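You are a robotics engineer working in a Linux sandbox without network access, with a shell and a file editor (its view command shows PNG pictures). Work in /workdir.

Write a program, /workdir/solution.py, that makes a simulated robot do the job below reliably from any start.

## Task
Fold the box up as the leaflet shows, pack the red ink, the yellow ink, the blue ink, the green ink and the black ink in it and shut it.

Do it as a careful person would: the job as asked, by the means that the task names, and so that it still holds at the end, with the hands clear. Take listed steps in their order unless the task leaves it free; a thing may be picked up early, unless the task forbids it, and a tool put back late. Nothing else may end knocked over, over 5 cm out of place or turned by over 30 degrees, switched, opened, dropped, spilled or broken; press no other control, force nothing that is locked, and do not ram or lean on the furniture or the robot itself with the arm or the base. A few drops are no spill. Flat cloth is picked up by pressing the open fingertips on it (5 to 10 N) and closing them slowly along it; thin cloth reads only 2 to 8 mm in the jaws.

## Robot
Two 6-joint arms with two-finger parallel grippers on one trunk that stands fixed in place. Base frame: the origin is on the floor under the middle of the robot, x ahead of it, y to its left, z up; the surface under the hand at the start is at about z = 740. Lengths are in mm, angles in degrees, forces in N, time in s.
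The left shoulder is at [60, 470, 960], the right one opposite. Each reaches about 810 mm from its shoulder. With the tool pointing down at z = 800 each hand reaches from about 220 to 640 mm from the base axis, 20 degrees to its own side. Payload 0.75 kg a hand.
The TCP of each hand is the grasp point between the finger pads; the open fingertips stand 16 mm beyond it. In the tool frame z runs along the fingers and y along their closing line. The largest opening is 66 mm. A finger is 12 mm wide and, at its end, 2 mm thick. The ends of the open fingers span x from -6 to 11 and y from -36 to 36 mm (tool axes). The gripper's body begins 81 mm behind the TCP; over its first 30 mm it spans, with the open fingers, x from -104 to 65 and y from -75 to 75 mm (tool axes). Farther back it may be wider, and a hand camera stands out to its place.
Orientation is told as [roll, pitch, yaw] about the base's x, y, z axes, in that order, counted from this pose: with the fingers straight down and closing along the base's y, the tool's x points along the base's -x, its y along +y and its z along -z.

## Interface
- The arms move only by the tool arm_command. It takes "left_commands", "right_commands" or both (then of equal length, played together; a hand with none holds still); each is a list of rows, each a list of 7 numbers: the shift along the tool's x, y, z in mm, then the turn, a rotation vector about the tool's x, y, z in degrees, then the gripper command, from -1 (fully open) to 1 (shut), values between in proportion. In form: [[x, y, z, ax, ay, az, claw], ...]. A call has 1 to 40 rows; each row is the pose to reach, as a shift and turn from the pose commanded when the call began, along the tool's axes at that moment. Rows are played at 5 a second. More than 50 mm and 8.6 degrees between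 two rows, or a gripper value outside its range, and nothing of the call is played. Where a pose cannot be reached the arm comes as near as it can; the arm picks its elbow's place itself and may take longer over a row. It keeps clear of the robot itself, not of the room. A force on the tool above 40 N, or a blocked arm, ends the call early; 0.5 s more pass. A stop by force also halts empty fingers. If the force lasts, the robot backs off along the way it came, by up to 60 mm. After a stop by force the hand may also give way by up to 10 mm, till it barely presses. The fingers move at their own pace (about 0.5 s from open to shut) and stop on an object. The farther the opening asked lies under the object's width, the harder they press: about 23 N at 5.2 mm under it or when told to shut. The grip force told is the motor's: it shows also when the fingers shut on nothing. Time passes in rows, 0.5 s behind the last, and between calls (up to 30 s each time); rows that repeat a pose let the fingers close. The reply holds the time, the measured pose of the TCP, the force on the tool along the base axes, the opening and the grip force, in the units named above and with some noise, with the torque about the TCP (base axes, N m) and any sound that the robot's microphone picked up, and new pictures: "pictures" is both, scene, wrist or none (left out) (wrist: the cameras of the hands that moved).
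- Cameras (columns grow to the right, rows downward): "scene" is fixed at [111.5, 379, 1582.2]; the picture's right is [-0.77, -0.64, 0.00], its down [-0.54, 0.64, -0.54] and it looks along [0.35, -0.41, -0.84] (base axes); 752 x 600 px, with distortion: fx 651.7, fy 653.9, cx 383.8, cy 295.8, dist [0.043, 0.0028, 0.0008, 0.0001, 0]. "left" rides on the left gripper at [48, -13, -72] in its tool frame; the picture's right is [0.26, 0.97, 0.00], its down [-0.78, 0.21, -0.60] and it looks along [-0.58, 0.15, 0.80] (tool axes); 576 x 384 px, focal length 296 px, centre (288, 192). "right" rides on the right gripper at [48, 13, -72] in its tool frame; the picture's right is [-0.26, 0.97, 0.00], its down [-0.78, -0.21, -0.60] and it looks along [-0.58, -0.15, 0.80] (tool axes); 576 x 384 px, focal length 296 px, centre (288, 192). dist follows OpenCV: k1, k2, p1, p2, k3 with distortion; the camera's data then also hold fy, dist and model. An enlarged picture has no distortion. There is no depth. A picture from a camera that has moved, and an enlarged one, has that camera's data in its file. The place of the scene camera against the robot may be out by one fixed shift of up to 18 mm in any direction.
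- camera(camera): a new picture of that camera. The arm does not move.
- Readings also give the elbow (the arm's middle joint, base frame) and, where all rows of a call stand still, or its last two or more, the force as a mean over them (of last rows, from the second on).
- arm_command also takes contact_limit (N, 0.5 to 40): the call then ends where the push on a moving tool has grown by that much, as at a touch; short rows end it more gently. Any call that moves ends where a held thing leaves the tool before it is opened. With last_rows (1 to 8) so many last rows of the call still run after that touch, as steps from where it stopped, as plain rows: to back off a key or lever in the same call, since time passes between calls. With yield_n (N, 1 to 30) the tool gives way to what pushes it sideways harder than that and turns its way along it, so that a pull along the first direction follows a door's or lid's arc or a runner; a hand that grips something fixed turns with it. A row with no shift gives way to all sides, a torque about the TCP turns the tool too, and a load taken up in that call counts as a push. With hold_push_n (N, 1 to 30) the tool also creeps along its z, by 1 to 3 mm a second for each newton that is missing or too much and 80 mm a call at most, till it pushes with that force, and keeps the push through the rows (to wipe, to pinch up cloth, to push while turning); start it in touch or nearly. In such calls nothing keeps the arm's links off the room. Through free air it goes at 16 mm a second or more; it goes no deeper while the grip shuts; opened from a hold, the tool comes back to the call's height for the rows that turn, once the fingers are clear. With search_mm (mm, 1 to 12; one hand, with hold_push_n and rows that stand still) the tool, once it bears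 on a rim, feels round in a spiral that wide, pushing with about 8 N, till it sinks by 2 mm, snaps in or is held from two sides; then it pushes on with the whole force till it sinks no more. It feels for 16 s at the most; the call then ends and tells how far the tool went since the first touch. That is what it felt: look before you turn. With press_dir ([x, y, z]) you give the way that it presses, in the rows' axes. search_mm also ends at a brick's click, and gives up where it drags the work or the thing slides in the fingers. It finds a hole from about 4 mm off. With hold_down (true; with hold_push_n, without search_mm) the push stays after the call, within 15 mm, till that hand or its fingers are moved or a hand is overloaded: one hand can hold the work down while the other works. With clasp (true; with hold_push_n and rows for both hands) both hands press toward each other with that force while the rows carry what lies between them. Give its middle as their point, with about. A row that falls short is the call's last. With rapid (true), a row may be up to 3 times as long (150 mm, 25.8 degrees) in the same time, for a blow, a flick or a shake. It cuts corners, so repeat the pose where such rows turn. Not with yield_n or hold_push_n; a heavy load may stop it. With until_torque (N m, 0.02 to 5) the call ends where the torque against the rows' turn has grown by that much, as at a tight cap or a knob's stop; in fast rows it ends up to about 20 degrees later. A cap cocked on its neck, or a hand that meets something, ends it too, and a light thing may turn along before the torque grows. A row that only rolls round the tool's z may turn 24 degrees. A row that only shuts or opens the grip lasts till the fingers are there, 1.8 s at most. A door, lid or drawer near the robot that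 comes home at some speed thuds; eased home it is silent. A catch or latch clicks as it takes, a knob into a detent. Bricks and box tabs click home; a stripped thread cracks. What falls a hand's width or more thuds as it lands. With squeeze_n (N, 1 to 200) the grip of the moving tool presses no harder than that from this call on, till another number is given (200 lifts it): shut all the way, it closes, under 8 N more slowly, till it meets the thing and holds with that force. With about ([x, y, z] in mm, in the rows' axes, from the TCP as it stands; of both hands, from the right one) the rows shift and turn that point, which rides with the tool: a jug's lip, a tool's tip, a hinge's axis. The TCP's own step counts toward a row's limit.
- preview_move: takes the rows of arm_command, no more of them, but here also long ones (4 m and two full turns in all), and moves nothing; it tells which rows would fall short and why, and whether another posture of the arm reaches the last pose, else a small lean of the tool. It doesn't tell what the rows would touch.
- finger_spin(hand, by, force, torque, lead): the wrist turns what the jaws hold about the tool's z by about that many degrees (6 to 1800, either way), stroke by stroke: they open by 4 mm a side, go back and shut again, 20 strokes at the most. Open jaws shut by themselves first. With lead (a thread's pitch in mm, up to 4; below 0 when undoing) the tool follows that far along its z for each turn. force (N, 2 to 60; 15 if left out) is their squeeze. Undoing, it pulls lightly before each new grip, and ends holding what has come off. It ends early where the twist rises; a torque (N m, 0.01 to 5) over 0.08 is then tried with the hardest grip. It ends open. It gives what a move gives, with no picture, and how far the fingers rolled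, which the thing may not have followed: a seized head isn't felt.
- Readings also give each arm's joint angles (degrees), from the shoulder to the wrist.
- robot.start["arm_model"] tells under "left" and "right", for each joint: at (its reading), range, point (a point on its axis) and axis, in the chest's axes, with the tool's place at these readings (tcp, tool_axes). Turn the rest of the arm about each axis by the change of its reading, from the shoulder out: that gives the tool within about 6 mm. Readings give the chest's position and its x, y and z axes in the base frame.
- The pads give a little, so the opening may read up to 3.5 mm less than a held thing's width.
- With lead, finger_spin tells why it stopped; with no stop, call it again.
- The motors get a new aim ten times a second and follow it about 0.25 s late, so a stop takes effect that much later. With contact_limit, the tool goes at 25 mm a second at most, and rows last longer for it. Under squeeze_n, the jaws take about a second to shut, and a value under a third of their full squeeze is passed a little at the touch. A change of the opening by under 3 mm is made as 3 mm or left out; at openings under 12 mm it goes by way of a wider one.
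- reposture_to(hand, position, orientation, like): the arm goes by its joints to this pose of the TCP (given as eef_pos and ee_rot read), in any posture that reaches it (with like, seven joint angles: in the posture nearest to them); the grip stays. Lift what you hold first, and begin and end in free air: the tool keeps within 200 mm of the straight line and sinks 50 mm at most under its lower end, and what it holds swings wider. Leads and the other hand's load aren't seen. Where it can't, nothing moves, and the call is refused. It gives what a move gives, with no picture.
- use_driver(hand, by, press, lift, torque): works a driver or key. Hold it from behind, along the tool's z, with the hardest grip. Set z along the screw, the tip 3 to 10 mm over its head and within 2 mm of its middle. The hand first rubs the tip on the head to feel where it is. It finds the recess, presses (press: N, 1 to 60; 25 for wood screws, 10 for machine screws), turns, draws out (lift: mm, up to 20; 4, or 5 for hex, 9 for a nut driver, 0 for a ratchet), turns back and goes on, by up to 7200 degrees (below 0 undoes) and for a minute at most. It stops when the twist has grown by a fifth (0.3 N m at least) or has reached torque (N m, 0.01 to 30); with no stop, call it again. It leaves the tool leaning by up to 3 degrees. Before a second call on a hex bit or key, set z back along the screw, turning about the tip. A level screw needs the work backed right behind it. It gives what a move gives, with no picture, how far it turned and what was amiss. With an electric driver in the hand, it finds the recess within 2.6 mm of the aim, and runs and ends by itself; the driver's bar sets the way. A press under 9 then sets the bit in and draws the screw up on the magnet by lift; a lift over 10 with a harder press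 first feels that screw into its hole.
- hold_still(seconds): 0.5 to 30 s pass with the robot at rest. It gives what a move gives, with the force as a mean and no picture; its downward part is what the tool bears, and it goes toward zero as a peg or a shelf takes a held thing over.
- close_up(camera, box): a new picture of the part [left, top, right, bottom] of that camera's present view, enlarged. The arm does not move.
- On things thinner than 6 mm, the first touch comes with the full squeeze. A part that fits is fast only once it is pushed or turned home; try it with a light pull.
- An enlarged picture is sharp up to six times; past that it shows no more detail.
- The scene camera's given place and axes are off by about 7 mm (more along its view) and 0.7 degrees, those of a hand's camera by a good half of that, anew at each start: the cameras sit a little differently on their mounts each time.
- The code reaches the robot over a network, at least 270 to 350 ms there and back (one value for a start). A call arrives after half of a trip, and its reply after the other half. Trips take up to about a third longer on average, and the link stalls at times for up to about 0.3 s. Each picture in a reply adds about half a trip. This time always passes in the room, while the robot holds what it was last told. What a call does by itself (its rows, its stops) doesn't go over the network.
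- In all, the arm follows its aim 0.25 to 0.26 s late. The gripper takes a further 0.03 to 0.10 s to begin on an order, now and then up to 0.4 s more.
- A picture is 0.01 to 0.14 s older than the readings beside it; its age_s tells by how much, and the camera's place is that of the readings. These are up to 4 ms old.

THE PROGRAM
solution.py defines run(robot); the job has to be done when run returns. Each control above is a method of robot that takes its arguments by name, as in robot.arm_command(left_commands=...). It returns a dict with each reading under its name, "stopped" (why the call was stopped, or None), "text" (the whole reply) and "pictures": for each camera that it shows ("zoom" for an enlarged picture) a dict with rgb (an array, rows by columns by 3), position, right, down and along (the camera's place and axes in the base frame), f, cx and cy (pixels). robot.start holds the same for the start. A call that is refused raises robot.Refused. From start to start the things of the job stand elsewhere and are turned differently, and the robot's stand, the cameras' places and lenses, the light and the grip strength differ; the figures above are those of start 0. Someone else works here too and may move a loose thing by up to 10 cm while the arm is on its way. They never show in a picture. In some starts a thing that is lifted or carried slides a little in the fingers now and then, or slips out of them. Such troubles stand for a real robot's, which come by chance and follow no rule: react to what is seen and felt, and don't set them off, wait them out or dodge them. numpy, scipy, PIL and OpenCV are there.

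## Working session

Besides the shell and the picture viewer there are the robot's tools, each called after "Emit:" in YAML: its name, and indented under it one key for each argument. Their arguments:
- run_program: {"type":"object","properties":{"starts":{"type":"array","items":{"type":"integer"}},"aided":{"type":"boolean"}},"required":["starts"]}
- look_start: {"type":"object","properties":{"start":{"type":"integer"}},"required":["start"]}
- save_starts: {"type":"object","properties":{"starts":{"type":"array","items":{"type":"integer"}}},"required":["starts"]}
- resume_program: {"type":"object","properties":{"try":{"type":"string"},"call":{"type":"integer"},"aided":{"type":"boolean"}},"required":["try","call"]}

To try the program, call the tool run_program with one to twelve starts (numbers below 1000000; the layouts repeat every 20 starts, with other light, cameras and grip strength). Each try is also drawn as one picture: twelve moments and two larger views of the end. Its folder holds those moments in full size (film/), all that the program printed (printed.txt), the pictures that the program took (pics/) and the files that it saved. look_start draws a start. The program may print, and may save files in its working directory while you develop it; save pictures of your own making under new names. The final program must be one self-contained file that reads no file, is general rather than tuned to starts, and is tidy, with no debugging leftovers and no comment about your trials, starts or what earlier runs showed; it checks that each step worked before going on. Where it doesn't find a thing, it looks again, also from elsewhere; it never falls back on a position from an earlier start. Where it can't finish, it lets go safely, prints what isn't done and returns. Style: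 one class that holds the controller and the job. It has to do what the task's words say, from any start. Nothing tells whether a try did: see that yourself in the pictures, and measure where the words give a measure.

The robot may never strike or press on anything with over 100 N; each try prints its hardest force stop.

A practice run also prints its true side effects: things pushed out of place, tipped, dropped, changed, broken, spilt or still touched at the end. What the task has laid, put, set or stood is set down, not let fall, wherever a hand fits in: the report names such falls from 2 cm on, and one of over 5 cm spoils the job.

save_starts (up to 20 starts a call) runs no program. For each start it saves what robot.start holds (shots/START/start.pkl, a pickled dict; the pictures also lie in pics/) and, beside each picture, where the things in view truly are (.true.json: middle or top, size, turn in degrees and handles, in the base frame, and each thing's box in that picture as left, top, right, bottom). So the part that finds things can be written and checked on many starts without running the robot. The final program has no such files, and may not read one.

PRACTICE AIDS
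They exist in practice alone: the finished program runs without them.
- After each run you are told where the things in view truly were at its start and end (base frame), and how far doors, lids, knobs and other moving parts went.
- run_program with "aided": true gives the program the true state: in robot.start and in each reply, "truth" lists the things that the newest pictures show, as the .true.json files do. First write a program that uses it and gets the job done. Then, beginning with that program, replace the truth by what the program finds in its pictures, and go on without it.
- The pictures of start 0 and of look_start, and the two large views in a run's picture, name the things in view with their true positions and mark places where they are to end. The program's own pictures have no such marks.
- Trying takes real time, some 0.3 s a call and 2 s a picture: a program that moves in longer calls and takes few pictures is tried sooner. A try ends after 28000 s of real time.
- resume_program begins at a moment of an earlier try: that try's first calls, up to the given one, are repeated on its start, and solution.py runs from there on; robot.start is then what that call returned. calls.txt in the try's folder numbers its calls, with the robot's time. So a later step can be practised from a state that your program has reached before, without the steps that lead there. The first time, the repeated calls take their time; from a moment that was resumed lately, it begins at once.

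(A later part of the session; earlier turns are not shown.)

Emit:
run_program:
  starts: [21,23,24,25,27,29,30,33,35,36,37,39]
  aided: true

```text
start 21: the program ran to its end; ended at 1207 s after 627 calls; force stops 0; side effects: none; picture: runs/053_start21/film.png
truly, at the start (base frame, mm): box middle [423.0, -106.0, 741.0], turned 172.0 degrees; red ink middle [642.0, 124.0, 750.0], turned 53.0 degrees; box inside top [423.0, -108.0, 743.0], turned 172.0 degrees; yellow ink middle [303.0, 217.0, 750.0], turned -44.0 degrees; blue ink middle [568.0, 130.0, 750.0], turned -56.0 degrees; green ink middle [318.0, 143.0, 750.0], turned 23.0 degrees; black ink middle [478.0, 125.0, 750.0], turned 89.0 degrees; box right side middle [308.0, -90.0, 741.0], turned to 0.0 degrees (shut 90.0, open 0.0); box right front ear middle [322.0, 6.0, 741.0], turned to -0.0 degrees (shut 90.0, open 0.0); box right back ear middle [295.0, -185.0, 741.0], turned to 0.0 degrees (shut 90.0, open 0.0); box inner wall middle [444.0, 42.0, 741.0], turned to 0.0 degrees (shut 90.0, open 0.0); box front wall middle [436.0, -12.0, 741.0], turned to -0.0 degrees (shut 90.0, open 0.0); box wall top middle [440.0, 16.0, 741.0], turned to -0.0 degrees (shut 90.0, open 0.0); box back wall middle [410.0, -201.0, 741.0], turned to -0.0 degrees (shut 90.0, open 0.0); box right lid wing middle [293.0, -279.0, 741.0], turned to 0.0 degrees (shut 90.0, open 0.0); box left front ear middle [551.0, -26.0, 741.0], turned to -0.0 degrees (shut 90.0, open 0.0)
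truly, at the end (base frame, mm): box middle [355.0, -81.0, 741.0], turned 179.0 degrees; box back wall middle [353.0, -154.0, 766.0], turned to 87.5 degrees (shut 90.0, open 0.0); box right back ear middle [288.0, -148.0, 766.0], turned to 89.4 degrees (shut 90.0, open 0.0); box lid middle [355.0, -88.0, 787.0], turned to 94.7 degrees (shut 90.0, open 0.0); box right lid wing middle [267.0, -84.0, 769.0], turned to 87.8 degrees (shut 90.0, open 0.0); box right side middle [263.0, -79.0, 766.0], turned to 89.8 degrees (shut 90.0, open 0.0); box left lid wing middle [442.0, -88.0, 769.0], turned to 88.3 degrees (shut 90.0, open 0.0); box left side middle [446.0, -83.0, 766.0], turned to 89.8 degrees (shut 90.0, open 0.0)
truly, parts that move: box right side turns from 90 (shut) to 0 (open) degrees: 0 at the start, 0 to 134.5 on the way, 89.8 at the end; box right front ear turns from 90 (shut) to 0 (open) degrees: -0 at the start, -22.2 to 143.2 on the way, 89.6 at the end; box right back ear turns from 90 (shut) to 0 (open) degrees: 0 at the start, -0.7 to 143.3 on the way, 89.4 at the end; box inner wall turns from 90 (shut) to 0 (open) degrees: 0 at the start, -1.1 to 109.7 on the way, 98.1 at the end; box front wall turns from 90 (shut) to 0 (open) degrees: -0 at the start, -0.2 to 95.9 on the way, 89.5 at the end; box wall top turns from 90 (shut) to 0 (open) degrees: -0 at the start, -1 to 97.9 on the way, 80.9 at the end; box back wall turns from 90 (shut) to 0 (open) degrees: -0 at the start, -0.6 to 90.5 on the way, 87.5 at the end; box right lid wing turns from 90 (shut) to 0 (open) degrees: 0 at the start, 0 to 144.1 on the way, 87.8 at the end
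t945 pack the red ink
   473 carry red left 8.2 [ 326.1 -109.8  750. ] [ 313.3 -110.   750. ] [ 0.  -0.3 -0.9]
   478 inks red[ 325 -109]e1
   480 took [32 26  8] F [ 2 -4  4]  d(-0 1 -1) op41/31
   491 inks red[ 313 -109]e2
   494 see q0.89 (356 -82 180)  e(0 -1 1)  | 
   494 packed red 1.7408027453567514
== 494 t973 pack the yellow ink
   494 carry yellow left 7.6 [301.7 220.  747. ] [ 398.2 -110.3  750. ] [ 0.1 -0.5 -0.9]
   499 inks yellow[301 220]e5 green[317 145]e4
   501 took [  59 -300    8] F [ 4 -3  3]  d(-0 1 -1) op41/31
   512 inks yellow[ 398 -110]e1
   515 see q0.94 (355 -81 180)  e(1 -2 1)  | 
   515 packed yellow 0.8596247711387937
== 515 t1010 pack the blue ink
   515 carry blue left 6.2 [568.4 135.6 747. ] [313.  -54.8 750. ] [ 0.1 -0.1 -1. ]
   520 inks blue[568 136]e4
   522 took [-208 -224    5] F [13 -9  4]  d(-1 2 -1) op41/31
   533 inks red[ 313 -109]e2 blue[313 -56]e2
   536 see q0.88 (356 -82 180)  e(0 -1 1)  | 
   536 packed blue 0.8525869508842319
== 536 t1044 pack the green ink
   536 carry green right 2.5 [317.4 145.4 747. ] [398.2 -55.8 750. ] [ 0.2  0.5 -0.9]
   542 inks green[320 148]e2
   544 took [  38 -232    7] F [1 4 6]  d(-0 1 -1) op41/31
   555 inks green[398 -57]e3 black[481 135]e7
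   558 see q0.96 (355 -81 180)  e(1 -2 1)  | 
   558 packed green 2.3502783783208683
== 558 t1085 pack the black ink
   558 carry black left 0.2 [481.2 134.7 747. ] [356.4 -82.3 750. ] [ 0.3 -0.2 -0.9]
   564 inks black[479 130]e3
   566 took [-117 -217    5] F [ 3 -3  5]  d(-1 2 -1) op41/31
   577 inks red[ 308 -115]e2 yellow[ 398 -110]e1 green[403 -57]e1 black[360 -84]e1
   580 see q0.95 (355 -81 180)  e(1 -2 1)  | 
   580 packed black 3.853499940692015
== 580 t1122 shut the lid
   589 see q0.94 (356 -81 180)  e(0 -1 1)  | 
   592 up [-3 84 99] F [7 4 4] bw=89 lid=6 d(-0 1 -1) op61/0
   593 ajar [-2 52 53] F [5 5 7] lid=61 fbe=90 d(-0 0 -1) op65/1
   597 see q0.96 (356 -82 180)  e(-0 -0 1)  | nbe=90
   598 at flap [  0 -73  95] F [ 5 -7  5]  d(0 0 -1) op50/0
   599 bent [  0 -52  76] F [ 5 -8  4] flap=117 d(0 0 -1) op50/0
   600 tuck 70 [ -2 -52  70] F [-1 -1  3] lid=69 flap=120 d(0 0 -1) op50/0
   601 tuck 79 [  0 -57  56] F [-1 -1  3] lid=78 flap=116 d(0 0 -1) op50/0
   602 off [   1 -104   87] F [-6  8 -7] flap=93 d(0 -1 -1) op50/0
   606 VISION q0.93 (357 -80 180) flap:107 e(-1 -1 1) flap+13 | 
   607 down [-2 48 28] F [4 3 8] lid=95 flap=85 d(1 1 -1) op65/2
   615 VISION q0.80 (357 -78 179) lid:93 e(2 -0 0) fbe-14 | 
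END t1207 627

start 23: the program ran to its end; ended at 1397 s after 686 calls; force stops 6, the hardest at 52 N; side effects: none; picture: runs/053_start23/film.png
truly, at the start (base frame, mm): box middle [431.0, -184.0, 741.0], turned -163.0 degrees; red ink middle [371.0, 75.0, 750.0], turned 139.0 degrees; box inside top [432.0, -185.0, 743.0], turned -163.0 degrees; yellow ink middle [386.0, 175.0, 750.0], turned -137.0 degrees; blue ink middle [466.0, 150.0, 750.0], turned -139.0 degrees; green ink middle [492.0, 45.0, 750.0], turned -49.0 degrees; black ink middle [607.0, 145.0, 750.0], turned 89.0 degrees; box right side middle [321.0, -218.0, 741.0], turned to 0.0 degrees (shut 90.0, open 0.0); box front wall middle [403.0, -92.0, 741.0], turned to -0.0 degrees (shut 90.0, open 0.0); box back wall middle [459.0, -275.0, 741.0], turned to -0.0 degrees (shut 90.0, open 0.0); box wall top middle [395.0, -66.0, 741.0], turned to -0.0 degrees (shut 90.0, open 0.0); box right front ear middle [292.0, -124.0, 741.0], turned to -0.0 degrees (shut 90.0, open 0.0); box right back ear middle [349.0, -309.0, 741.0], turned to 0.0 degrees (shut 90.0, open 0.0); box left side middle [542.0, -150.0, 741.0], turned to 0.0 degrees (shut 90.0, open 0.0); box inner wall middle [387.0, -40.0, 741.0], turned to 0.0 degrees (shut 90.0, open 0.0); box left front ear middle [513.0, -57.0, 741.0], turned to -0.0 degrees (shut 90.0, open 0.0)
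truly, at the end (base frame, mm): box middle [349.0, -73.0, 742.0], turned 172.0 degrees; red ink middle [371.0, 75.0, 750.0], turned 139.0 degrees; box inside top [349.0, -75.0, 743.0], turned 172.0 degrees; yellow ink middle [386.0, 175.0, 750.0], turned -137.0 degrees; blue ink middle [466.0, 150.0, 750.0], turned -139.0 degrees; green ink middle [491.0, 57.0, 750.0], turned -48.0 degrees; black ink middle [607.0, 145.0, 750.0], turned 89.0 degrees; box lid flap middle [311.0, -343.0, 742.0], turned to 0.9 degrees (shut 90.0, open 0.0); box lid middle [323.0, -258.0, 741.0], turned to 0.0 degrees (shut 90.0, open 0.0); box left lid wing middle [427.0, -275.0, 742.0], turned to 0.9 degrees (shut 90.0, open 0.0); box right lid wing middle [219.0, -246.0, 742.0], turned to 0.2 degrees (shut 90.0, open 0.0); box left back ear middle [407.0, -154.0, 769.0], turned to 82.2 degrees (shut 90.0, open 0.0); box back wall middle [336.0, -168.0, 742.0], turned to -0.0 degrees (shut 90.0, open 0.0); box right back ear middle [271.0, -134.0, 769.0], turned to 82.6 degrees (shut 90.0, open 0.0); box left side middle [443.0, -86.0, 765.0], turned to 82.2 degrees (shut 90.0, open 0.0)
truly, parts that move: box right side turns from 90 (shut) to 0 (open) degrees: 0 at the start, 0 to 136.1 on the way, 81.3 at the end; box front wall turns from 90 (shut) to 0 (open) degrees: -0 at the start, -0.1 to 102.8 on the way, 58.4 at the end; box back wall turns from 90 (shut) to 0 (open) degrees: -0 at the start, -1.6 to 8.2 on the way, -0 at the end; box wall top turns from 90 (shut) to 0 (open) degrees: -0 at the start, -0.9 to 63.1 on the way, 35.5 at the end; box right front ear turns from 90 (shut) to 0 (open) degrees: -0 at the start, -20.2 to 146.1 on the way, 84.6 at the end; box right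 back ear turns from 90 (shut) to 0 (open) degrees: 0 at the start, -3.3 to 142.8 on the way, 82.6 at the end; box left side turns from 90 (shut) to 0 (open) degrees: 0 at the start, 0 to 137.3 on the way, 82.2 at the end; box inner wall turns from 90 (shut) to 0 (open) degrees: 0 at the start, -0.6 to 125.8 on the way, 72.1 at the end
6 find the box again
   598 VISION q0.71 (338 -107 177) fw:86 wt:24 iw:20 ns:82 nfe:94 nbe:83 fs:83 ffe:94 fbe:83 e(-1 -1 -1) fw+28 wt-11 nfe+10 iw-50 ffe+9 | 
   600 inks red[369  74]e3 green[488  56]e3 black[606 140]e5
== 600 t1217 roll the front wall in till it clicks
   608 VISION q0.68 (338 -108 177)  e(-1 0 -1) fw+32 wt-10 iw-49 ffe+12 | 
   618 VISION q0.69 (338 -106 177)  e(0 -1 -1) fw+22 wt-12 nfe-20 iw-51 ffe+16 | 
   620 rolled [ 48 -61  55] F [ 13 -15  29] ns=90 fw=65 wt=53 nfe=88 fs=90 iw=67 d(-0 1 1) op40/0
   622 bent [ 50 -60  65] F [  9 -12  23] ns=84 fw=75 wt=50 nfe=109 fs=84 iw=56 d(-0 1 1) op42/0
   624 eased [  45 -141   63] F [-6  7 -5] ns=81 fw=58 wt=35 nfe=85 iw=62 d(-0 1 1) op35/0
   625 rolled [ 50 -60  57] F [ 15 -17  31] fw=74 wt=60 nfe=106 iw=45 d(-0 1 1) op40/0
   627 bent [ 51 -59  65] F [ 10 -12  22] fw=82 wt=43 nfe=100 iw=60 d(-0 1 1) op41/0
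   629 eased [  46 -142   64] F [-7  8 -4] fw=58 wt=35 nfe=85 d(-0 1 1) op36/0
   630 rolled [ 49 -61  57] F [ 15 -18  30] fw=74 wt=62 nfe=105 iw=43 d(-0 1 1) op40/0
   ! 632 ['stopped in row 7 (left hand): the force on the tool passed its limit at 52 N (the readings are from after the ']
   636 pinched [ 47 -38  43] F [  7 -10   1] ns=88 wt=35 nfe=88 iw=87 d(-2 -17 -2) op2/0
   638 wiped 10 [ 49 -46  11] F [-4 10 12] fw=88 wt=49 iw=108 d(-2 -17 -2) op2/0
   640 wiped 16 [ 50 -45   7] F [-2  7 13] wt=52 iw=105 d(-1 -19 -2) op1/0
   642 wiped 22 [ 50 -43   3] F [-2  8 18]  d(-1 -22 -2) op1/0
   646 pinched [ 51 -28  33] F [ 0  0 -1] fw=80 wt=40 iw=84 d(-2 -27 -4) op2/0
   648 wiped 10 [ 51 -41   3] F [-1  3  9] fw=88 wt=49 iw=107 d(-2 -27 -4) op2/0
   650 wiped 16 [ 51 -41   3] F [ 1 -1 16]  d(-2 -27 -4) op2/0
   652 wiped 22 [ 51 -41   3] F [-5  9 21]  d(-2 -27 -4) op2/0
   656 pinched [ 53 -29  28] F [-1  2 -2] fw=81 wt=39 iw=89 d(-3 -28 -4) op2/0
   658 wiped 10 [ 53 -39   3] F [-3  7 10] fw=88 wt=49 iw=105 d(-3 -28 -4) op2/0
   660 wiped 16 [ 53 -39   3] F [-5 11 15]  d(-3 -28 -4) op2/0
   662 wiped 22 [ 53 -39   3] F [ 3 -3 18]  d(-3 -28 -4) op2/0
   674 VISION q0.77 (345 -75 171) fw:85 wt:25 iw:17 e(-1 -1 -1) fw+27 wt-10 nfe-27 iw-55 ffe+13 | ns=81 fw=58 wt=36 nfe=85 iw=72
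Stopped: could not roll the front wall in till it clicks. Not done: roll the front wall in till it clicks; raise the back wall; fold the near wing in; fold the far wing in; fold the flap; pack the red ink; pack the yellow ink; pack the blue ink; pack the green ink; pack the black ink; shut the lid.
END t1396 686

start 24: the program ran to its end; ended at 1229 s after 628 calls; force stops 0; side effects: none; picture: runs/053_start24/film.png
truly, at the start (base frame, mm): box middle [429.0, -182.0, 741.0], turned 179.0 degrees; red ink middle [392.0, 164.0, 750.0], turned 130.0 degrees; box inside top [429.0, -184.0, 743.0], turned 179.0 degrees; yellow ink middle [282.0, 188.0, 750.0], turned 66.0 degrees; blue ink middle [524.0, 110.0, 750.0], turned -58.0 degrees; green ink middle [303.0, 55.0, 750.0], turned 103.0 degrees; black ink middle [390.0, 72.0, 750.0], turned -116.0 degrees; box right side middle [314.0, -181.0, 741.0], turned to 0.0 degrees (shut 90.0, open 0.0); box right front ear middle [315.0, -83.0, 741.0], turned to -0.0 degrees (shut 90.0, open 0.0); box right back ear middle [313.0, -276.0, 741.0], turned to 0.0 degrees (shut 90.0, open 0.0); box front wall middle [430.0, -86.0, 741.0], turned to -0.0 degrees (shut 90.0, open 0.0); box wall top middle [431.0, -59.0, 741.0], turned to -0.0 degrees (shut 90.0, open 0.0); box back wall middle [428.0, -278.0, 741.0], turned to -0.0 degrees (shut 90.0, open 0.0); box inner wall middle [431.0, -32.0, 741.0], turned to 0.0 degrees (shut 90.0, open 0.0); box right lid wing middle [322.0, -370.0, 741.0], turned to 0.0 degrees (shut 90.0, open 0.0); box lid middle [427.0, -368.0, 741.0], turned to -0.0 degrees (shut 90.0, open 0.0)
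truly, at the end (base frame, mm): box middle [370.0, -75.0, 741.0], turned 179.0 degrees; box inside top [370.0, -77.0, 743.0], turned 179.0 degrees; box back wall middle [369.0, -148.0, 766.0], turned to 87.5 degrees (shut 90.0, open 0.0); box right back ear middle [304.0, -143.0, 766.0], turned to 89.5 degrees (shut 90.0, open 0.0); box left back ear middle [434.0, -144.0, 766.0], turned to 89.5 degrees (shut 90.0, open 0.0); box lid middle [370.0, -82.0, 787.0], turned to 94.5 degrees (shut 90.0, open 0.0); box right lid wing middle [282.0, -79.0, 769.0], turned to 87.8 degrees (shut 90.0, open 0.0); box right side middle [278.0, -74.0, 766.0], turned to 89.6 degrees (shut 90.0, open 0.0); box left lid wing middle [457.0, -81.0, 769.0], turned to 89.1 degrees (shut 90.0, open 0.0)
truly, parts that move: box right side turns from 90 (shut) to 0 (open) degrees: 0 at the start, 0 to 137.2 on the way, 89.6 at the end; box right front ear turns from 90 (shut) to 0 (open) degrees: -0 at the start, -5.6 to 140.6 on the way, 89.6 at the end; box right back ear turns from 90 (shut) to 0 (open) degrees: 0 at the start, -5.6 to 141.3 on the way, 89.5 at the end; box front wall turns from 90 (shut) to 0 (open) degrees: -0 at the start, -0.2 to 95.3 on the way, 89.5 at the end; box wall top turns from 90 (shut) to 0 (open) degrees: -0 at the start, -0.9 to 97.8 on the way, 80.5 at the end; box back wall turns from 90 (shut) to 0 (open) degrees: -0 at the start, -0.8 to 90.5 on the way, 87.5 at the end; box inner wall turns from 90 (shut) to 0 (open) degrees: 0 at the start, -0.8 to 110.1 on the way, 98.5 at the end; box right lid wing turns from 90 (shut) to 0 (open) degrees: 0 at the start, 0 to 143.7 on the way, 87.8 at the end
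.2 [387.3 164.4 746.8] [ 324.8 -108.2  749.8] [ 0.3 -0.2 -0.9]
   479 inks red[391 163]e0 blue[526 110]e3
   481 took [ -23 -243    6] F [-3  3  6]  d(-1 0 -0) op40/33
   492 inks red[ 324 -106]e1
   495 see q0.88 (367 -80 180)  e(1 -0 0)  | 
   495 packed red 1.8671269839493512
== 495 t994 pack the yellow ink
   495 carry yellow left 7.6 [277.7 187.6 746.8] [ 409.2 -107.6  749.8] [ 0.1 -0.5 -0.9]
   500 inks yellow[280 186]e1 green[303  53]e2 black[389  71]e0
   502 took [  89 -263    7] F [ 4 -4  5]  d(-1 0 -0) op40/33
   513 inks yellow[ 407 -106]e1
   516 see q0.94 (366 -79 180)  e(2 -0 0)  | 
   516 packed yellow 1.7702438292429667
== 516 t1031 pack the blue ink
   516 carry blue left 8.0 [525.9 109.7 746.8] [323.8 -53.4 749.8] [ 0.1 -0.1 -1. ]
   521 inks blue[523 110]e0
   523 took [-154 -188    4] F [ 1 -1  6]  d(-2 0 -0) op40/33
   534 inks red[ 325 -106]e1 blue[323 -53]e1
   537 see q0.92 (367 -79 180)  e(1 -0 0)  | 
   537 packed blue 1.6668279645060071
== 537 t1063 pack the green ink
   537 carry green right 6.2 [302.8  52.6 746.8] [408.9 -52.9 749.8] [ 0.  0. -1.]
   543 inks green[305  57]e4
   545 took [  65 -138    7] F [1 5 6]  d(-1 0 -0) op40/34
   556 inks blue[324 -51]e2 green[409 -53]e3 black[389  74]e3
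   559 see q0.95 (368 -79 180)  e(0 -1 0)  | 
   559 packed green 1.3280686243413171
== 559 t1103 pack the black ink
   559 carry black left 0.2 [388.7  74.3 746.8] [366.7 -79.6 749.8] [ 0.2 -0.3 -0.9]
   565 inks black[388  71]e1
   567 took [ -21 -150    6] F [0 0 6]  d(-0 1 -0) op40/33
   578 inks yellow[ 407 -106]e1 green[407 -54]e2 black[363 -79]e1
   581 see q0.95 (366 -79 180)  e(2 -0 0)  | 
   581 packed black 2.674807682881344
== 581 t1142 shut the lid
   590 see q0.92 (367 -79 180)  e(1 -1 0)  | 
   593 up [ 0 85 99] F [6 5 3] bw=89 lid=6 d(-1 1 -0) op60/0
   594 ajar [ 1 52 53] F [6 5 6] lid=61 fbe=90 d(-1 1 -0) op64/1
   598 see q0.94 (368 -80 180)  e(1 -0 0)  | 
   599 at flap [  1 -72  94] F [ 5 -6  3] nbe=90 d(-1 0 -0) op50/0
   600 bent [  1 -52  75] F [  6 -10   4] flap=117 d(-1 0 -0) op50/0
   601 tuck 70 [  0 -52  67] F [ 0 -2  3] lid=68 flap=119 d(-1 0 -0) op50/0
   602 tuck 79 [  1 -56  55] F [ 0 -1  3] bw=87 lid=79 flap=113 d(-1 0 -0) op50/0
   603 off [   1 -104   85] F [-6  7 -6] flap=92 d(-2 -1 -0) op50/0
   607 VISION q0.94 (368 -78 180) flap:111 e(1 -1 0) nbe-10 flap+18 | 
   608 down [ 2 50 28] F [ 4  5 10] lid=93 flap=86 d(-1 1 -0) op64/2
   616 see q0.86 (367 -76 180) lid:89 e(2 0 1) lid-6 | 
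END t1228 628

start 25: the program ran to its end; ended at 1753 s after 867 calls; force stops 2, the hardest at 40 N; side effects: none; picture: runs/053_start25/film.png
truly, at the start (base frame, mm): box middle [466.0, -205.0, 741.0], turned 173.0 degrees; red ink middle [316.0, 10.0, 750.0], turned -113.0 degrees; box inside top [466.0, -207.0, 743.0], turned 173.0 degrees; yellow ink middle [635.0, 45.0, 750.0], turned 78.0 degrees; blue ink middle [423.0, 27.0, 750.0], turned -112.0 degrees; green ink middle [360.0, 119.0, 750.0], turned -123.0 degrees; black ink middle [519.0, 68.0, 750.0], turned 98.0 degrees; box right side middle [352.0, -191.0, 741.0], turned to 0.0 degrees (shut 90.0, open 0.0); box right front ear middle [364.0, -94.0, 741.0], turned to -0.0 degrees (shut 90.0, open 0.0); box right back ear middle [340.0, -285.0, 741.0], turned to 0.0 degrees (shut 90.0, open 0.0); box front wall middle [478.0, -110.0, 741.0], turned to -0.0 degrees (shut 90.0, open 0.0); box wall top middle [481.0, -83.0, 741.0], turned to -0.0 degrees (shut 90.0, open 0.0); box inner wall middle [485.0, -56.0, 741.0], turned to 0.0 degrees (shut 90.0, open 0.0); box back wall middle [455.0, -300.0, 741.0], turned to -0.0 degrees (shut 90.0, open 0.0); box right lid wing middle [339.0, -380.0, 741.0], turned to 0.0 degrees (shut 90.0, open 0.0); box left side middle [581.0, -219.0, 741.0], turned to 0.0 degrees (shut 90.0, open 0.0)
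truly, at the end (base frame, mm): box middle [335.0, -90.0, 741.0], turned 180.0 degrees; red ink middle [277.0, 66.0, 750.0], turned -113.0 degrees; box inside top [335.0, -92.0, 743.0], turned 180.0 degrees; yellow ink middle [635.0, 45.0, 750.0], turned 78.0 degrees; blue ink middle [424.0, 54.0, 750.0], turned -111.0 degrees; green ink middle [360.0, 119.0, 750.0], turned -123.0 degrees; black ink middle [519.0, 68.0, 750.0], turned 98.0 degrees; box lid flap middle [334.0, -362.0, 752.0], turned to 0.9 degrees (shut 90.0, open 0.0); box lid middle [334.0, -276.0, 748.0], turned to -1.5 degrees (shut 90.0, open 0.0); box right lid wing middle [229.0, -279.0, 748.0], turned to 0.5 degrees (shut 90.0, open 0.0); box left lid wing middle [440.0, -279.0, 748.0], turned to 0.4 degrees (shut 90.0, open 0.0); box back wall middle [335.0, -186.0, 743.0], turned to 4.1 degrees (shut 90.0, open 0.0); box right back ear middle [265.0, -162.0, 770.0], turned to 82.2 degrees (shut 90.0, open 0.0); box left back ear middle [403.0, -161.0, 769.0], turned to 84.3 degrees (shut 90.0, open 0.0); box right side middle [239.0, -90.0, 765.0], turned to 79.6 degrees (shut 90.0, open 0.0); box left side middle [430.0, -90.0, 765.0], turned to 82.0 degrees (shut 90.0, open 0.0)
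truly, parts that move: box right side turns from 90 (shut) to 0 (open) degrees: 0 at the start, 0 to 133.3 on the way, 79.6 at the end; box right front ear turns from 90 (shut) to 0 (open) degrees: -0 at the start, -50.6 to 142.2 on the way, 83.9 at the end; box right back ear turns from 90 (shut) to 0 (open) degrees: 0 at the start, 0 to 142 on the way, 82.2 at the end; box front wall turns from 90 (shut) to 0 (open) degrees: -0 at the start, -5.5 to 97.3 on the way, 53.1 at the end; box wall top turns from 90 (shut) to 0 (open) degrees: -0 at the start, -0.8 to 56.2 on the way, 30.8 at the end; box inner wall turns from 90 (shut) to 0 (open) degrees: 0 at the start, -1 to 115.9 on the way, 60 at the end; box back wall turns from 90 (shut) to 0 (open) degrees: -0 at the start, -0.6 to 23.2 on the way, 4.1 at the end; box right lid wing turns from 90 (shut) to 0 (open) degrees: 0 at the start, 0 to 1 on the way, 0.5 at the end
9 1) op2/0
   754 wiped 16 [ 48 -62  52] F [ 3 -4 20]  d(-0 9 1) op2/0
   756 wiped 22 [ 48 -62  52] F [-1  6 27] nfe=92 d(-0 9 1) op2/0
   760 pinched [ 49 -59  70] F [ 1 -4 -3] ns=80 nfe=84 fw=49 wt=31 iw=66 fs=82 d(-0 9 1) op1/0
   762 wiped 10 [ 48 -68  39] F [0 2 5] nfe=80 fw=27 wt=35 iw=86 d(1 9 1) op1/0
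   764 wiped 16 [ 50 -64  29] F [-2  3  4] nfe=76 fw=31 wt=31 iw=70 d(1 0 -0) op1/0
   766 wiped 22 [ 51 -63  18] F [0 2 3] nfe=72 iw=65 d(3 -4 -1) op1/0
   770 pinched [ 49 -44  67] F [ 2 -3 -2] fw=41 wt=28 iw=61 d(2 -5 -1) op2/0
   772 wiped 10 [ 50 -55  36] F [0 2 3]  d(2 -5 -1) op2/0
   774 wiped 16 [ 51 -60  26] F [ 2 -3  3] fw=36 d(2 -5 -1) op2/0
   776 wiped 22 [ 51 -61  17] F [1 0 2]  d(3 -8 -1) op2/0
   788 VISION q0.70 (339 -86 180) fw:38 wt:88 iw:0 e(-1 -5 -0) wt+60 iw-60 | fw=42
== 788 t1580 roll the front wall in till it clicks
Trying to roll the front wall in till it clicks: the left hand has not arrived
== 791 t1595 find the box again
   810 VISION q0.70 (339 -90 180) fw:41 wt:83 ns:75 nfe:80 nbe:79 fs:84 ffe:92 fbe:83 e(-2 -2 0) nfe+7 wt+55 iw-60 ffe+7 | 
   812 inks yellow[639  40]e1 blue[428  50]e2 green[366 117]e4 black[523  64]e2
== 812 t1626 roll the front wall in till it clicks
   820 VISION q0.65 (340 -88 180)  e(-2 -3 0) wt+53 iw-60 | 
   830 VISION q0.72 (339 -85 180)  e(-2 -5 0) wt+52 iw-60 | 
   832 rolled [ 47 -63  45] F [ 8 -8 21] ns=92 nfe=128 fw=86 wt=34 iw=74 d(2 5 -0) op41/3
   834 bent [ 43 -66  64] F [  4 -13  22] ns=80 nfe=100 fw=72 wt=43 iw=60 d(2 5 -0) op42/0
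   836 eased [  45 -144   63] F [-5  7 -4] nfe=84 fw=54 wt=31 d(2 5 -0) op36/0
   ! 837 ['stopped in row 24 (left hand): the force on the tool passed its limit at 40 N (the readings are from after the']
Trying to roll the front wall in till it clicks: stopped in row 24 (left hand): the force on the tool passed its limit at 40 N (the readings are from after the stop); the commanded pose is now the measured one
== 837 t1694 find the box again
   855 VISION q0.76 (340 -94 180) fw:54 wt:83 ns:77 nfe:85 nbe:79 fs:84 ffe:92 fbe:81 e(-1 -1 0) wt+52 iw-60 ffe+7 | 
   857 inks red[281  63]e2 yellow[640  39]e2 blue[429  50]e2 green[366 117]e4 black[524  64]e2
Stopped: could not roll the front wall in till it clicks. Not done: roll the front wall in till it clicks; raise the back wall; fold the near wing in; fold the far wing in; fold the flap; pack the red ink; pack the yellow ink; pack the blue ink; pack the green ink; pack the black ink; shut the lid.
END t1753 867

start 27: the program ran to its end; ended at 1530 s after 812 calls; force stops 4, the hardest at 51 N; side effects: none; picture: runs/053_start27/film.png
truly, at the start (base frame, mm): box middle [391.0, -185.0, 741.0], turned -165.0 degrees; red ink middle [510.0, 48.0, 750.0], turned -94.0 degrees; box inside top [392.0, -186.0, 743.0], turned -165.0 degrees; yellow ink middle [519.0, 167.0, 750.0], turned 17.0 degrees; blue ink middle [447.0, 61.0, 750.0], turned 88.0 degrees; green ink middle [654.0, 96.0, 750.0], turned -165.0 degrees; black ink middle [309.0, 82.0, 750.0], turned 43.0 degrees; box right front ear middle [254.0, -121.0, 741.0], turned to -0.0 degrees (shut 90.0, open 0.0); box front wall middle [366.0, -92.0, 741.0], turned to -0.0 degrees (shut 90.0, open 0.0); box right side middle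 [280.0, -215.0, 741.0], turned to 0.0 degrees (shut 90.0, open 0.0); box wall top middle [358.0, -66.0, 741.0], turned to -0.0 degrees (shut 90.0, open 0.0); box inner wall middle [351.0, -40.0, 741.0], turned to 0.0 degrees (shut 90.0, open 0.0); box right back ear middle [305.0, -307.0, 741.0], turned to 0.0 degrees (shut 90.0, open 0.0); box back wall middle [417.0, -277.0, 741.0], turned to -0.0 degrees (shut 90.0, open 0.0); box left front ear middle [477.0, -60.0, 741.0], turned to -0.0 degrees (shut 90.0, open 0.0); box left side middle [503.0, -154.0, 741.0], turned to 0.0 degrees (shut 90.0, open 0.0)
truly, at the end (base frame, mm): box middle [324.0, -94.0, 741.0], turned 177.0 degrees; red ink middle [510.0, 48.0, 750.0], turned -94.0 degrees; box inside top [324.0, -96.0, 743.0], turned 177.0 degrees; yellow ink middle [519.0, 167.0, 750.0], turned 17.0 degrees; blue ink middle [447.0, 61.0, 750.0], turned 88.0 degrees; green ink middle [654.0, 96.0, 750.0], turned -165.0 degrees; black ink middle [309.0, 82.0, 750.0], turned 43.0 degrees; box lid flap middle [312.0, -366.0, 742.0], turned to 0.4 degrees (shut 90.0, open 0.0); box lid middle [316.0, -280.0, 742.0], turned to -0.2 degrees (shut 90.0, open 0.0); box left lid wing middle [421.0, -288.0, 742.0], turned to 1.2 degrees (shut 90.0, open 0.0); box right lid wing middle [211.0, -279.0, 742.0], turned to 0.4 degrees (shut 90.0, open 0.0); box back wall middle [320.0, -190.0, 742.0], turned to 0.2 degrees (shut 90.0, open 0.0); box left back ear middle [389.0, -169.0, 769.0], turned to 83.1 degrees (shut 90.0, open 0.0); box right back ear middle [252.0, -163.0, 770.0], turned to 82.7 degrees (shut 90.0, open 0.0); box left side middle [419.0, -98.0, 765.0], turned to 82.3 degrees (shut 90.0, open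 0.0); box right side middle [229.0, -90.0, 765.0], turned to 80.4 degrees (shut 90.0, open 0.0)
truly, parts that move: box right front ear turns from 90 (shut) to 0 (open) degrees: -0 at the start, -32.1 to 148.1 on the way, 86 at the end; box front wall turns from 90 (shut) to 0 (open) degrees: -0 at the start, -2.2 to 105.1 on the way, 60.1 at the end; box right side turns from 90 (shut) to 0 (open) degrees: 0 at the start, 0 to 134.6 on the way, 80.4 at the end; box wall top turns from 90 (shut) to 0 (open) degrees: -0 at the start, -0.4 to 64.9 on the way, 35.2 at the end; box inner wall turns from 90 (shut) to 0 (open) degrees: 0 at the start, 0 to 122.1 on the way, 70.7 at the end; box right back ear turns from 90 (shut) to 0 (open) degrees: 0 at the start, -0.8 to 142.4 on the way, 82.7 at the end; box back wall turns from 90 (shut) to 0 (open) degrees: -0 at the start, -0.7 to 3.7 on the way, 0.2 at the end; box left front ear turns from 90 (shut) to 0 (open) degrees: -0 at the start, -6.3 to 142.8 on the way, 85 at the end
ed [ 49 -72  16] F [ 6 -9  4] nfe=90 fw=89 ns=89 wt=54 iw=108 fs=89 d(-1 -3 -1) op40/1
   705 pinched [ 46 -58   4] F [-2  0 -8] wt=34 iw=118 ffe=90 d(1 -9 -1) op28/32
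   ! 709 ['stopped in row 5 (left hand): the arm was blocked; the commanded pose is now the measured one']
Trying to roll the front wall in till it clicks: stopped in row 5 (left hand): the arm was blocked; the commanded pose is now the measured one
== 709 t1352 find the box again
   728 VISION q0.75 (330 -94 178) fw:57 wt:81 ns:79 nfe:99 nbe:83 fs:83 ffe:92 fbe:83 e(0 1 1) nfe+13 wt+49 iw-69 ffe+7 | nfe=86 fw=60 ns=80 iw=69 ffe=85 fs=82
   730 inks red[512  51]e3 blue[449  62]e3 green[656  98]e3 black[310  82]e4
== 730 t1386 roll the front wall in till it clicks
   737 VISION q0.78 (330 -95 178)  e(1 1 1) nfe+15 wt+55 iw-69 | 
   746 VISION q0.78 (331 -95 178)  e(0 2 1) nfe+16 wt+58 iw-69 | 
   748 rolled [ 50 -69  19] F [ 2 -6  2] nfe=89 fw=88 ns=89 wt=44 iw=110 fs=89 d(-0 -2 -1) op40/1
   752 pinched [ 49 -68   9] F [ 0  1 -4] fw=90 wt=59 iw=120 ffe=90 d(-1 4 -1) op8/28
   754 wiped 10 [ 48 -68   8] F [-4 11 18]  d(-0 3 -1) op8/28
   756 wiped 16 [ 48 -68   8] F [-2  8 26] wt=62 iw=117 d(-0 3 -1) op8/28
   758 wiped 22 [ 48 -69   8] F [-4 10 30] wt=65 d(-0 3 -1) op8/28
   762 pinched [ 48 -67  16] F [ 2 -5  0] wt=59 iw=120 d(1 2 -1) op8/28
   764 wiped 10 [ 49 -68   9] F [ 0  5 25]  d(1 0 -1) op8/28
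   766 wiped 16 [ 48 -68   9] F [ 1  3 26] wt=62 iw=117 d(1 0 -1) op8/29
   768 wiped 22 [ 48 -68   8] F [-1  4 32]  d(1 0 -1) op8/29
   772 pinched [ 49 -68  17] F [ 1 -4 -3] wt=60 d(1 2 -1) op8/29
   774 wiped 10 [ 48 -69   9] F [ 5 -4 24]  d(1 0 -1) op8/29
   776 wiped 16 [ 48 -69   9] F [ 2  1 28] wt=62 d(1 0 -1) op8/29
   778 wiped 22 [ 48 -68   8] F [ 1  2 32] wt=65 d(1 0 -1) op8/28
   782 pinched [ 49 -68  18] F [ 2 -5  1] wt=59 iw=120 d(-0 3 -1) op8/28
   784 wiped 10 [ 49 -68  10] F [ 2 -3 21]  d(-0 1 -1) op8/28
   786 wiped 16 [ 49 -68   9] F [-1  3 28] wt=62 iw=118 d(-0 1 -1) op8/28
   788 wiped 22 [ 49 -68   8] F [ 6 -8 28]  d(-0 1 -1) op8/28
   800 VISION q0.74 (328 -93 178) fw:56 wt:94 iw:0 e(0 -0 1) nfe-82 wt+59 iw-71 ffe-25 | nfe=86 fw=60 ns=80 wt=35 iw=71 ffe=85 fs=82
Stopped: could not roll the front wall in till it clicks. Not done: roll the front wall in till it clicks; raise the back wall; fold the near wing in; fold the far wing in; fold the flap; pack the red ink; pack the yellow ink; pack the blue ink; pack the green ink; pack the black ink; shut the lid.
END t1530 812

start 29: the program ran to its end; ended at 1660 s after 854 calls; force stops 4, the hardest at 40 N; side effects: none; picture: runs/053_start29/film.png
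truly, at the start (base frame, mm): box middle [436.0, -200.0, 741.0], turned -164.0 degrees; red ink middle [318.0, 92.0, 750.0], turned -92.0 degrees; box inside top [437.0, -201.0, 743.0], turned -164.0 degrees; yellow ink middle [375.0, 18.0, 750.0], turned -112.0 degrees; blue ink middle [501.0, 179.0, 750.0], turned -119.0 degrees; green ink middle [392.0, 104.0, 750.0], turned -10.0 degrees; black ink middle [520.0, 98.0, 750.0], turned -48.0 degrees; box right front ear middle [299.0, -137.0, 741.0], turned to -0.0 degrees (shut 90.0, open 0.0); box front wall middle [410.0, -108.0, 741.0], turned to -0.0 degrees (shut 90.0, open 0.0); box wall top middle [403.0, -81.0, 741.0], turned to -0.0 degrees (shut 90.0, open 0.0); box right side middle [325.0, -231.0, 741.0], turned to 0.0 degrees (shut 90.0, open 0.0); box inner wall middle [396.0, -55.0, 741.0], turned to 0.0 degrees (shut 90.0, open 0.0); box right back ear middle [351.0, -323.0, 741.0], turned to 0.0 degrees (shut 90.0, open 0.0); box left front ear middle [521.0, -75.0, 741.0], turned to -0.0 degrees (shut 90.0, open 0.0); box back wall middle [462.0, -292.0, 741.0], turned to -0.0 degrees (shut 90.0, open 0.0); box left side middle [548.0, -169.0, 741.0], turned to 0.0 degrees (shut 90.0, open 0.0)
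truly, at the end (base frame, mm): box middle [343.0, -100.0, 741.0], turned 173.0 degrees; red ink middle [318.0, 92.0, 750.0], turned -92.0 degrees; box inside top [342.0, -102.0, 743.0], turned 173.0 degrees; yellow ink middle [442.0, 50.0, 750.0], turned -105.0 degrees; blue ink middle [501.0, 179.0, 750.0], turned -119.0 degrees; green ink middle [392.0, 104.0, 750.0], turned -10.0 degrees; black ink middle [520.0, 98.0, 750.0], turned -48.0 degrees; box lid flap middle [307.0, -369.0, 753.0], turned to 0.6 degrees (shut 90.0, open 0.0); box lid middle [319.0, -284.0, 749.0], turned to -1.5 degrees (shut 90.0, open 0.0); box left lid wing middle [422.0, -301.0, 749.0], turned to 0.3 degrees (shut 90.0, open 0.0); box right lid wing middle [214.0, -274.0, 749.0], turned to 0.6 degrees (shut 90.0, open 0.0); box left back ear middle [401.0, -180.0, 769.0], turned to 82.9 degrees (shut 90.0, open 0.0); box back wall middle [330.0, -195.0, 743.0], turned to 4.4 degrees (shut 90.0, open 0.0); box right back ear middle [263.0, -162.0, 771.0], turned to 81.1 degrees (shut 90.0, open 0.0); box left side middle [437.0, -112.0, 765.0], turned to 81.5 degrees (shut 90.0, open 0.0); box right side middle [247.0, -87.0, 765.0], turned to 77.7 degrees (shut 90.0, open 0.0)
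truly, parts that move: box right front ear turns from 90 (shut) to 0 (open) degrees: -0 at the start, -11.1 to 140.4 on the way, 82.8 at the end; box front wall turns from 90 (shut) to 0 (open) degrees: -0 at the start, -0.1 to 96.8 on the way, 54.2 at the end; box wall top turns from 90 (shut) to 0 (open) degrees: -0 at the start, -1.1 to 53.3 on the way, 28.3 at the end; box right side turns from 90 (shut) to 0 (open) degrees: 0 at the start, 0 to 130.6 on the way, 77.7 at the end; box inner wall turns from 90 (shut) to 0 (open) degrees: 0 at the start, -0.8 to 116.3 on the way, 65.9 at the end; box right back ear turns from 90 (shut) to 0 (open) degrees: 0 at the start, 0 to 140.3 on the way, 81.1 at the end; box left front ear turns from 90 (shut) to 0 (open) degrees: -0 at the start, -4.3 to 143 on the way, 84.3 at the end; box back wall turns from 90 (shut) to 0 (open) degrees: -0 at the start, -0.6 to 28.6 on the way, 4.4 at the end
d pose is now the measured one
== 732 t1405 find the box again
   751 VISION q0.59 (344 -102 174) fw:80 ns:77 nfe:90 nbe:83 fs:82 ffe:91 fbe:83 e(0 1 1) nfe+7 fw+25 wt-28 iw-66 ffe+7 | iw=66
   753 inks red[315  92]e3 yellow[441  51]e1 green[390 105]e2 black[518  99]e2
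== 753 t1440 roll the front wall in till it clicks
   761 VISION q0.63 (345 -102 174)  e(-1 1 1) fw+25 wt-28 iw-66 ffe-31 | 
   772 VISION q0.73 (344 -101 174)  e(-0 1 2) fw+25 wt-28 iw-66 ffe-16 | 
   774 bent [ 53 -50  66] F [ 13 -10  22] nfe=114 fw=85 wt=39 ns=82 iw=59 d(-0 -1 -2) op41/0
   776 eased [  53 -137   63] F [-8  7 -5] nfe=83 fw=55 wt=28 ns=78 iw=62 d(-1 -1 -2) op33/0
   ! 777 ['stopped in row 24 (left hand): the force on the tool passed its limit at 40 N (the readings are from after the']
Trying to roll the front wall in till it clicks: stopped in row 24 (left hand): the force on the tool passed its limit at 40 N (the readings are from after the stop); the commanded pose is now the measured one
== 777 t1501 find the box again
   796 VISION q0.59 (344 -105 174) fw:79 ns:77 nfe:89 nbe:81 fs:82 ffe:63 fbe:82 e(0 1 2) nfe+7 fw+25 wt-28 iw-66 ffe-21 | iw=66
   798 inks red[315  92]e3 yellow[441  51]e1 green[390 105]e2 black[518  99]e2
== 798 t1535 roll the front wall in till it clicks
   806 VISION q0.63 (345 -105 173)  e(-1 1 1) fw+25 wt-28 iw-66 ffe-32 | 
   818 VISION q0.73 (341 -97 174)  e(1 1 1) fw+25 wt-28 iw-66 ffe-16 | 
   820 bent [ 54 -55  65] F [ 12 -11  23] nfe=111 fw=81 wt=40 ns=81 iw=60 d(-1 -1 -1) op40/0
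   822 eased [  51 -138   61] F [-8  8 -5] nfe=83 fw=55 wt=28 ns=78 iw=63 d(-1 -1 -2) op35/0
   ! 823 ['stopped in row 23 (left hand): the force on the tool passed its limit at 40 N (the readings are from after the']
Trying to roll the front wall in till it clicks: stopped in row 23 (left hand): the force on the tool passed its limit at 40 N (the readings are from after the stop); the commanded pose is now the measured one
== 823 t1598 find the box again
   842 VISION q0.58 (342 -101 174) fw:79 ns:77 nfe:90 nbe:81 fs:82 ffe:52 fbe:83 e(0 1 1) nfe+7 fw+25 wt-28 iw-66 ffe-32 | iw=66
   844 inks red[315  92]e3 yellow[442  50]e1 green[390 105]e2 black[518  99]e2
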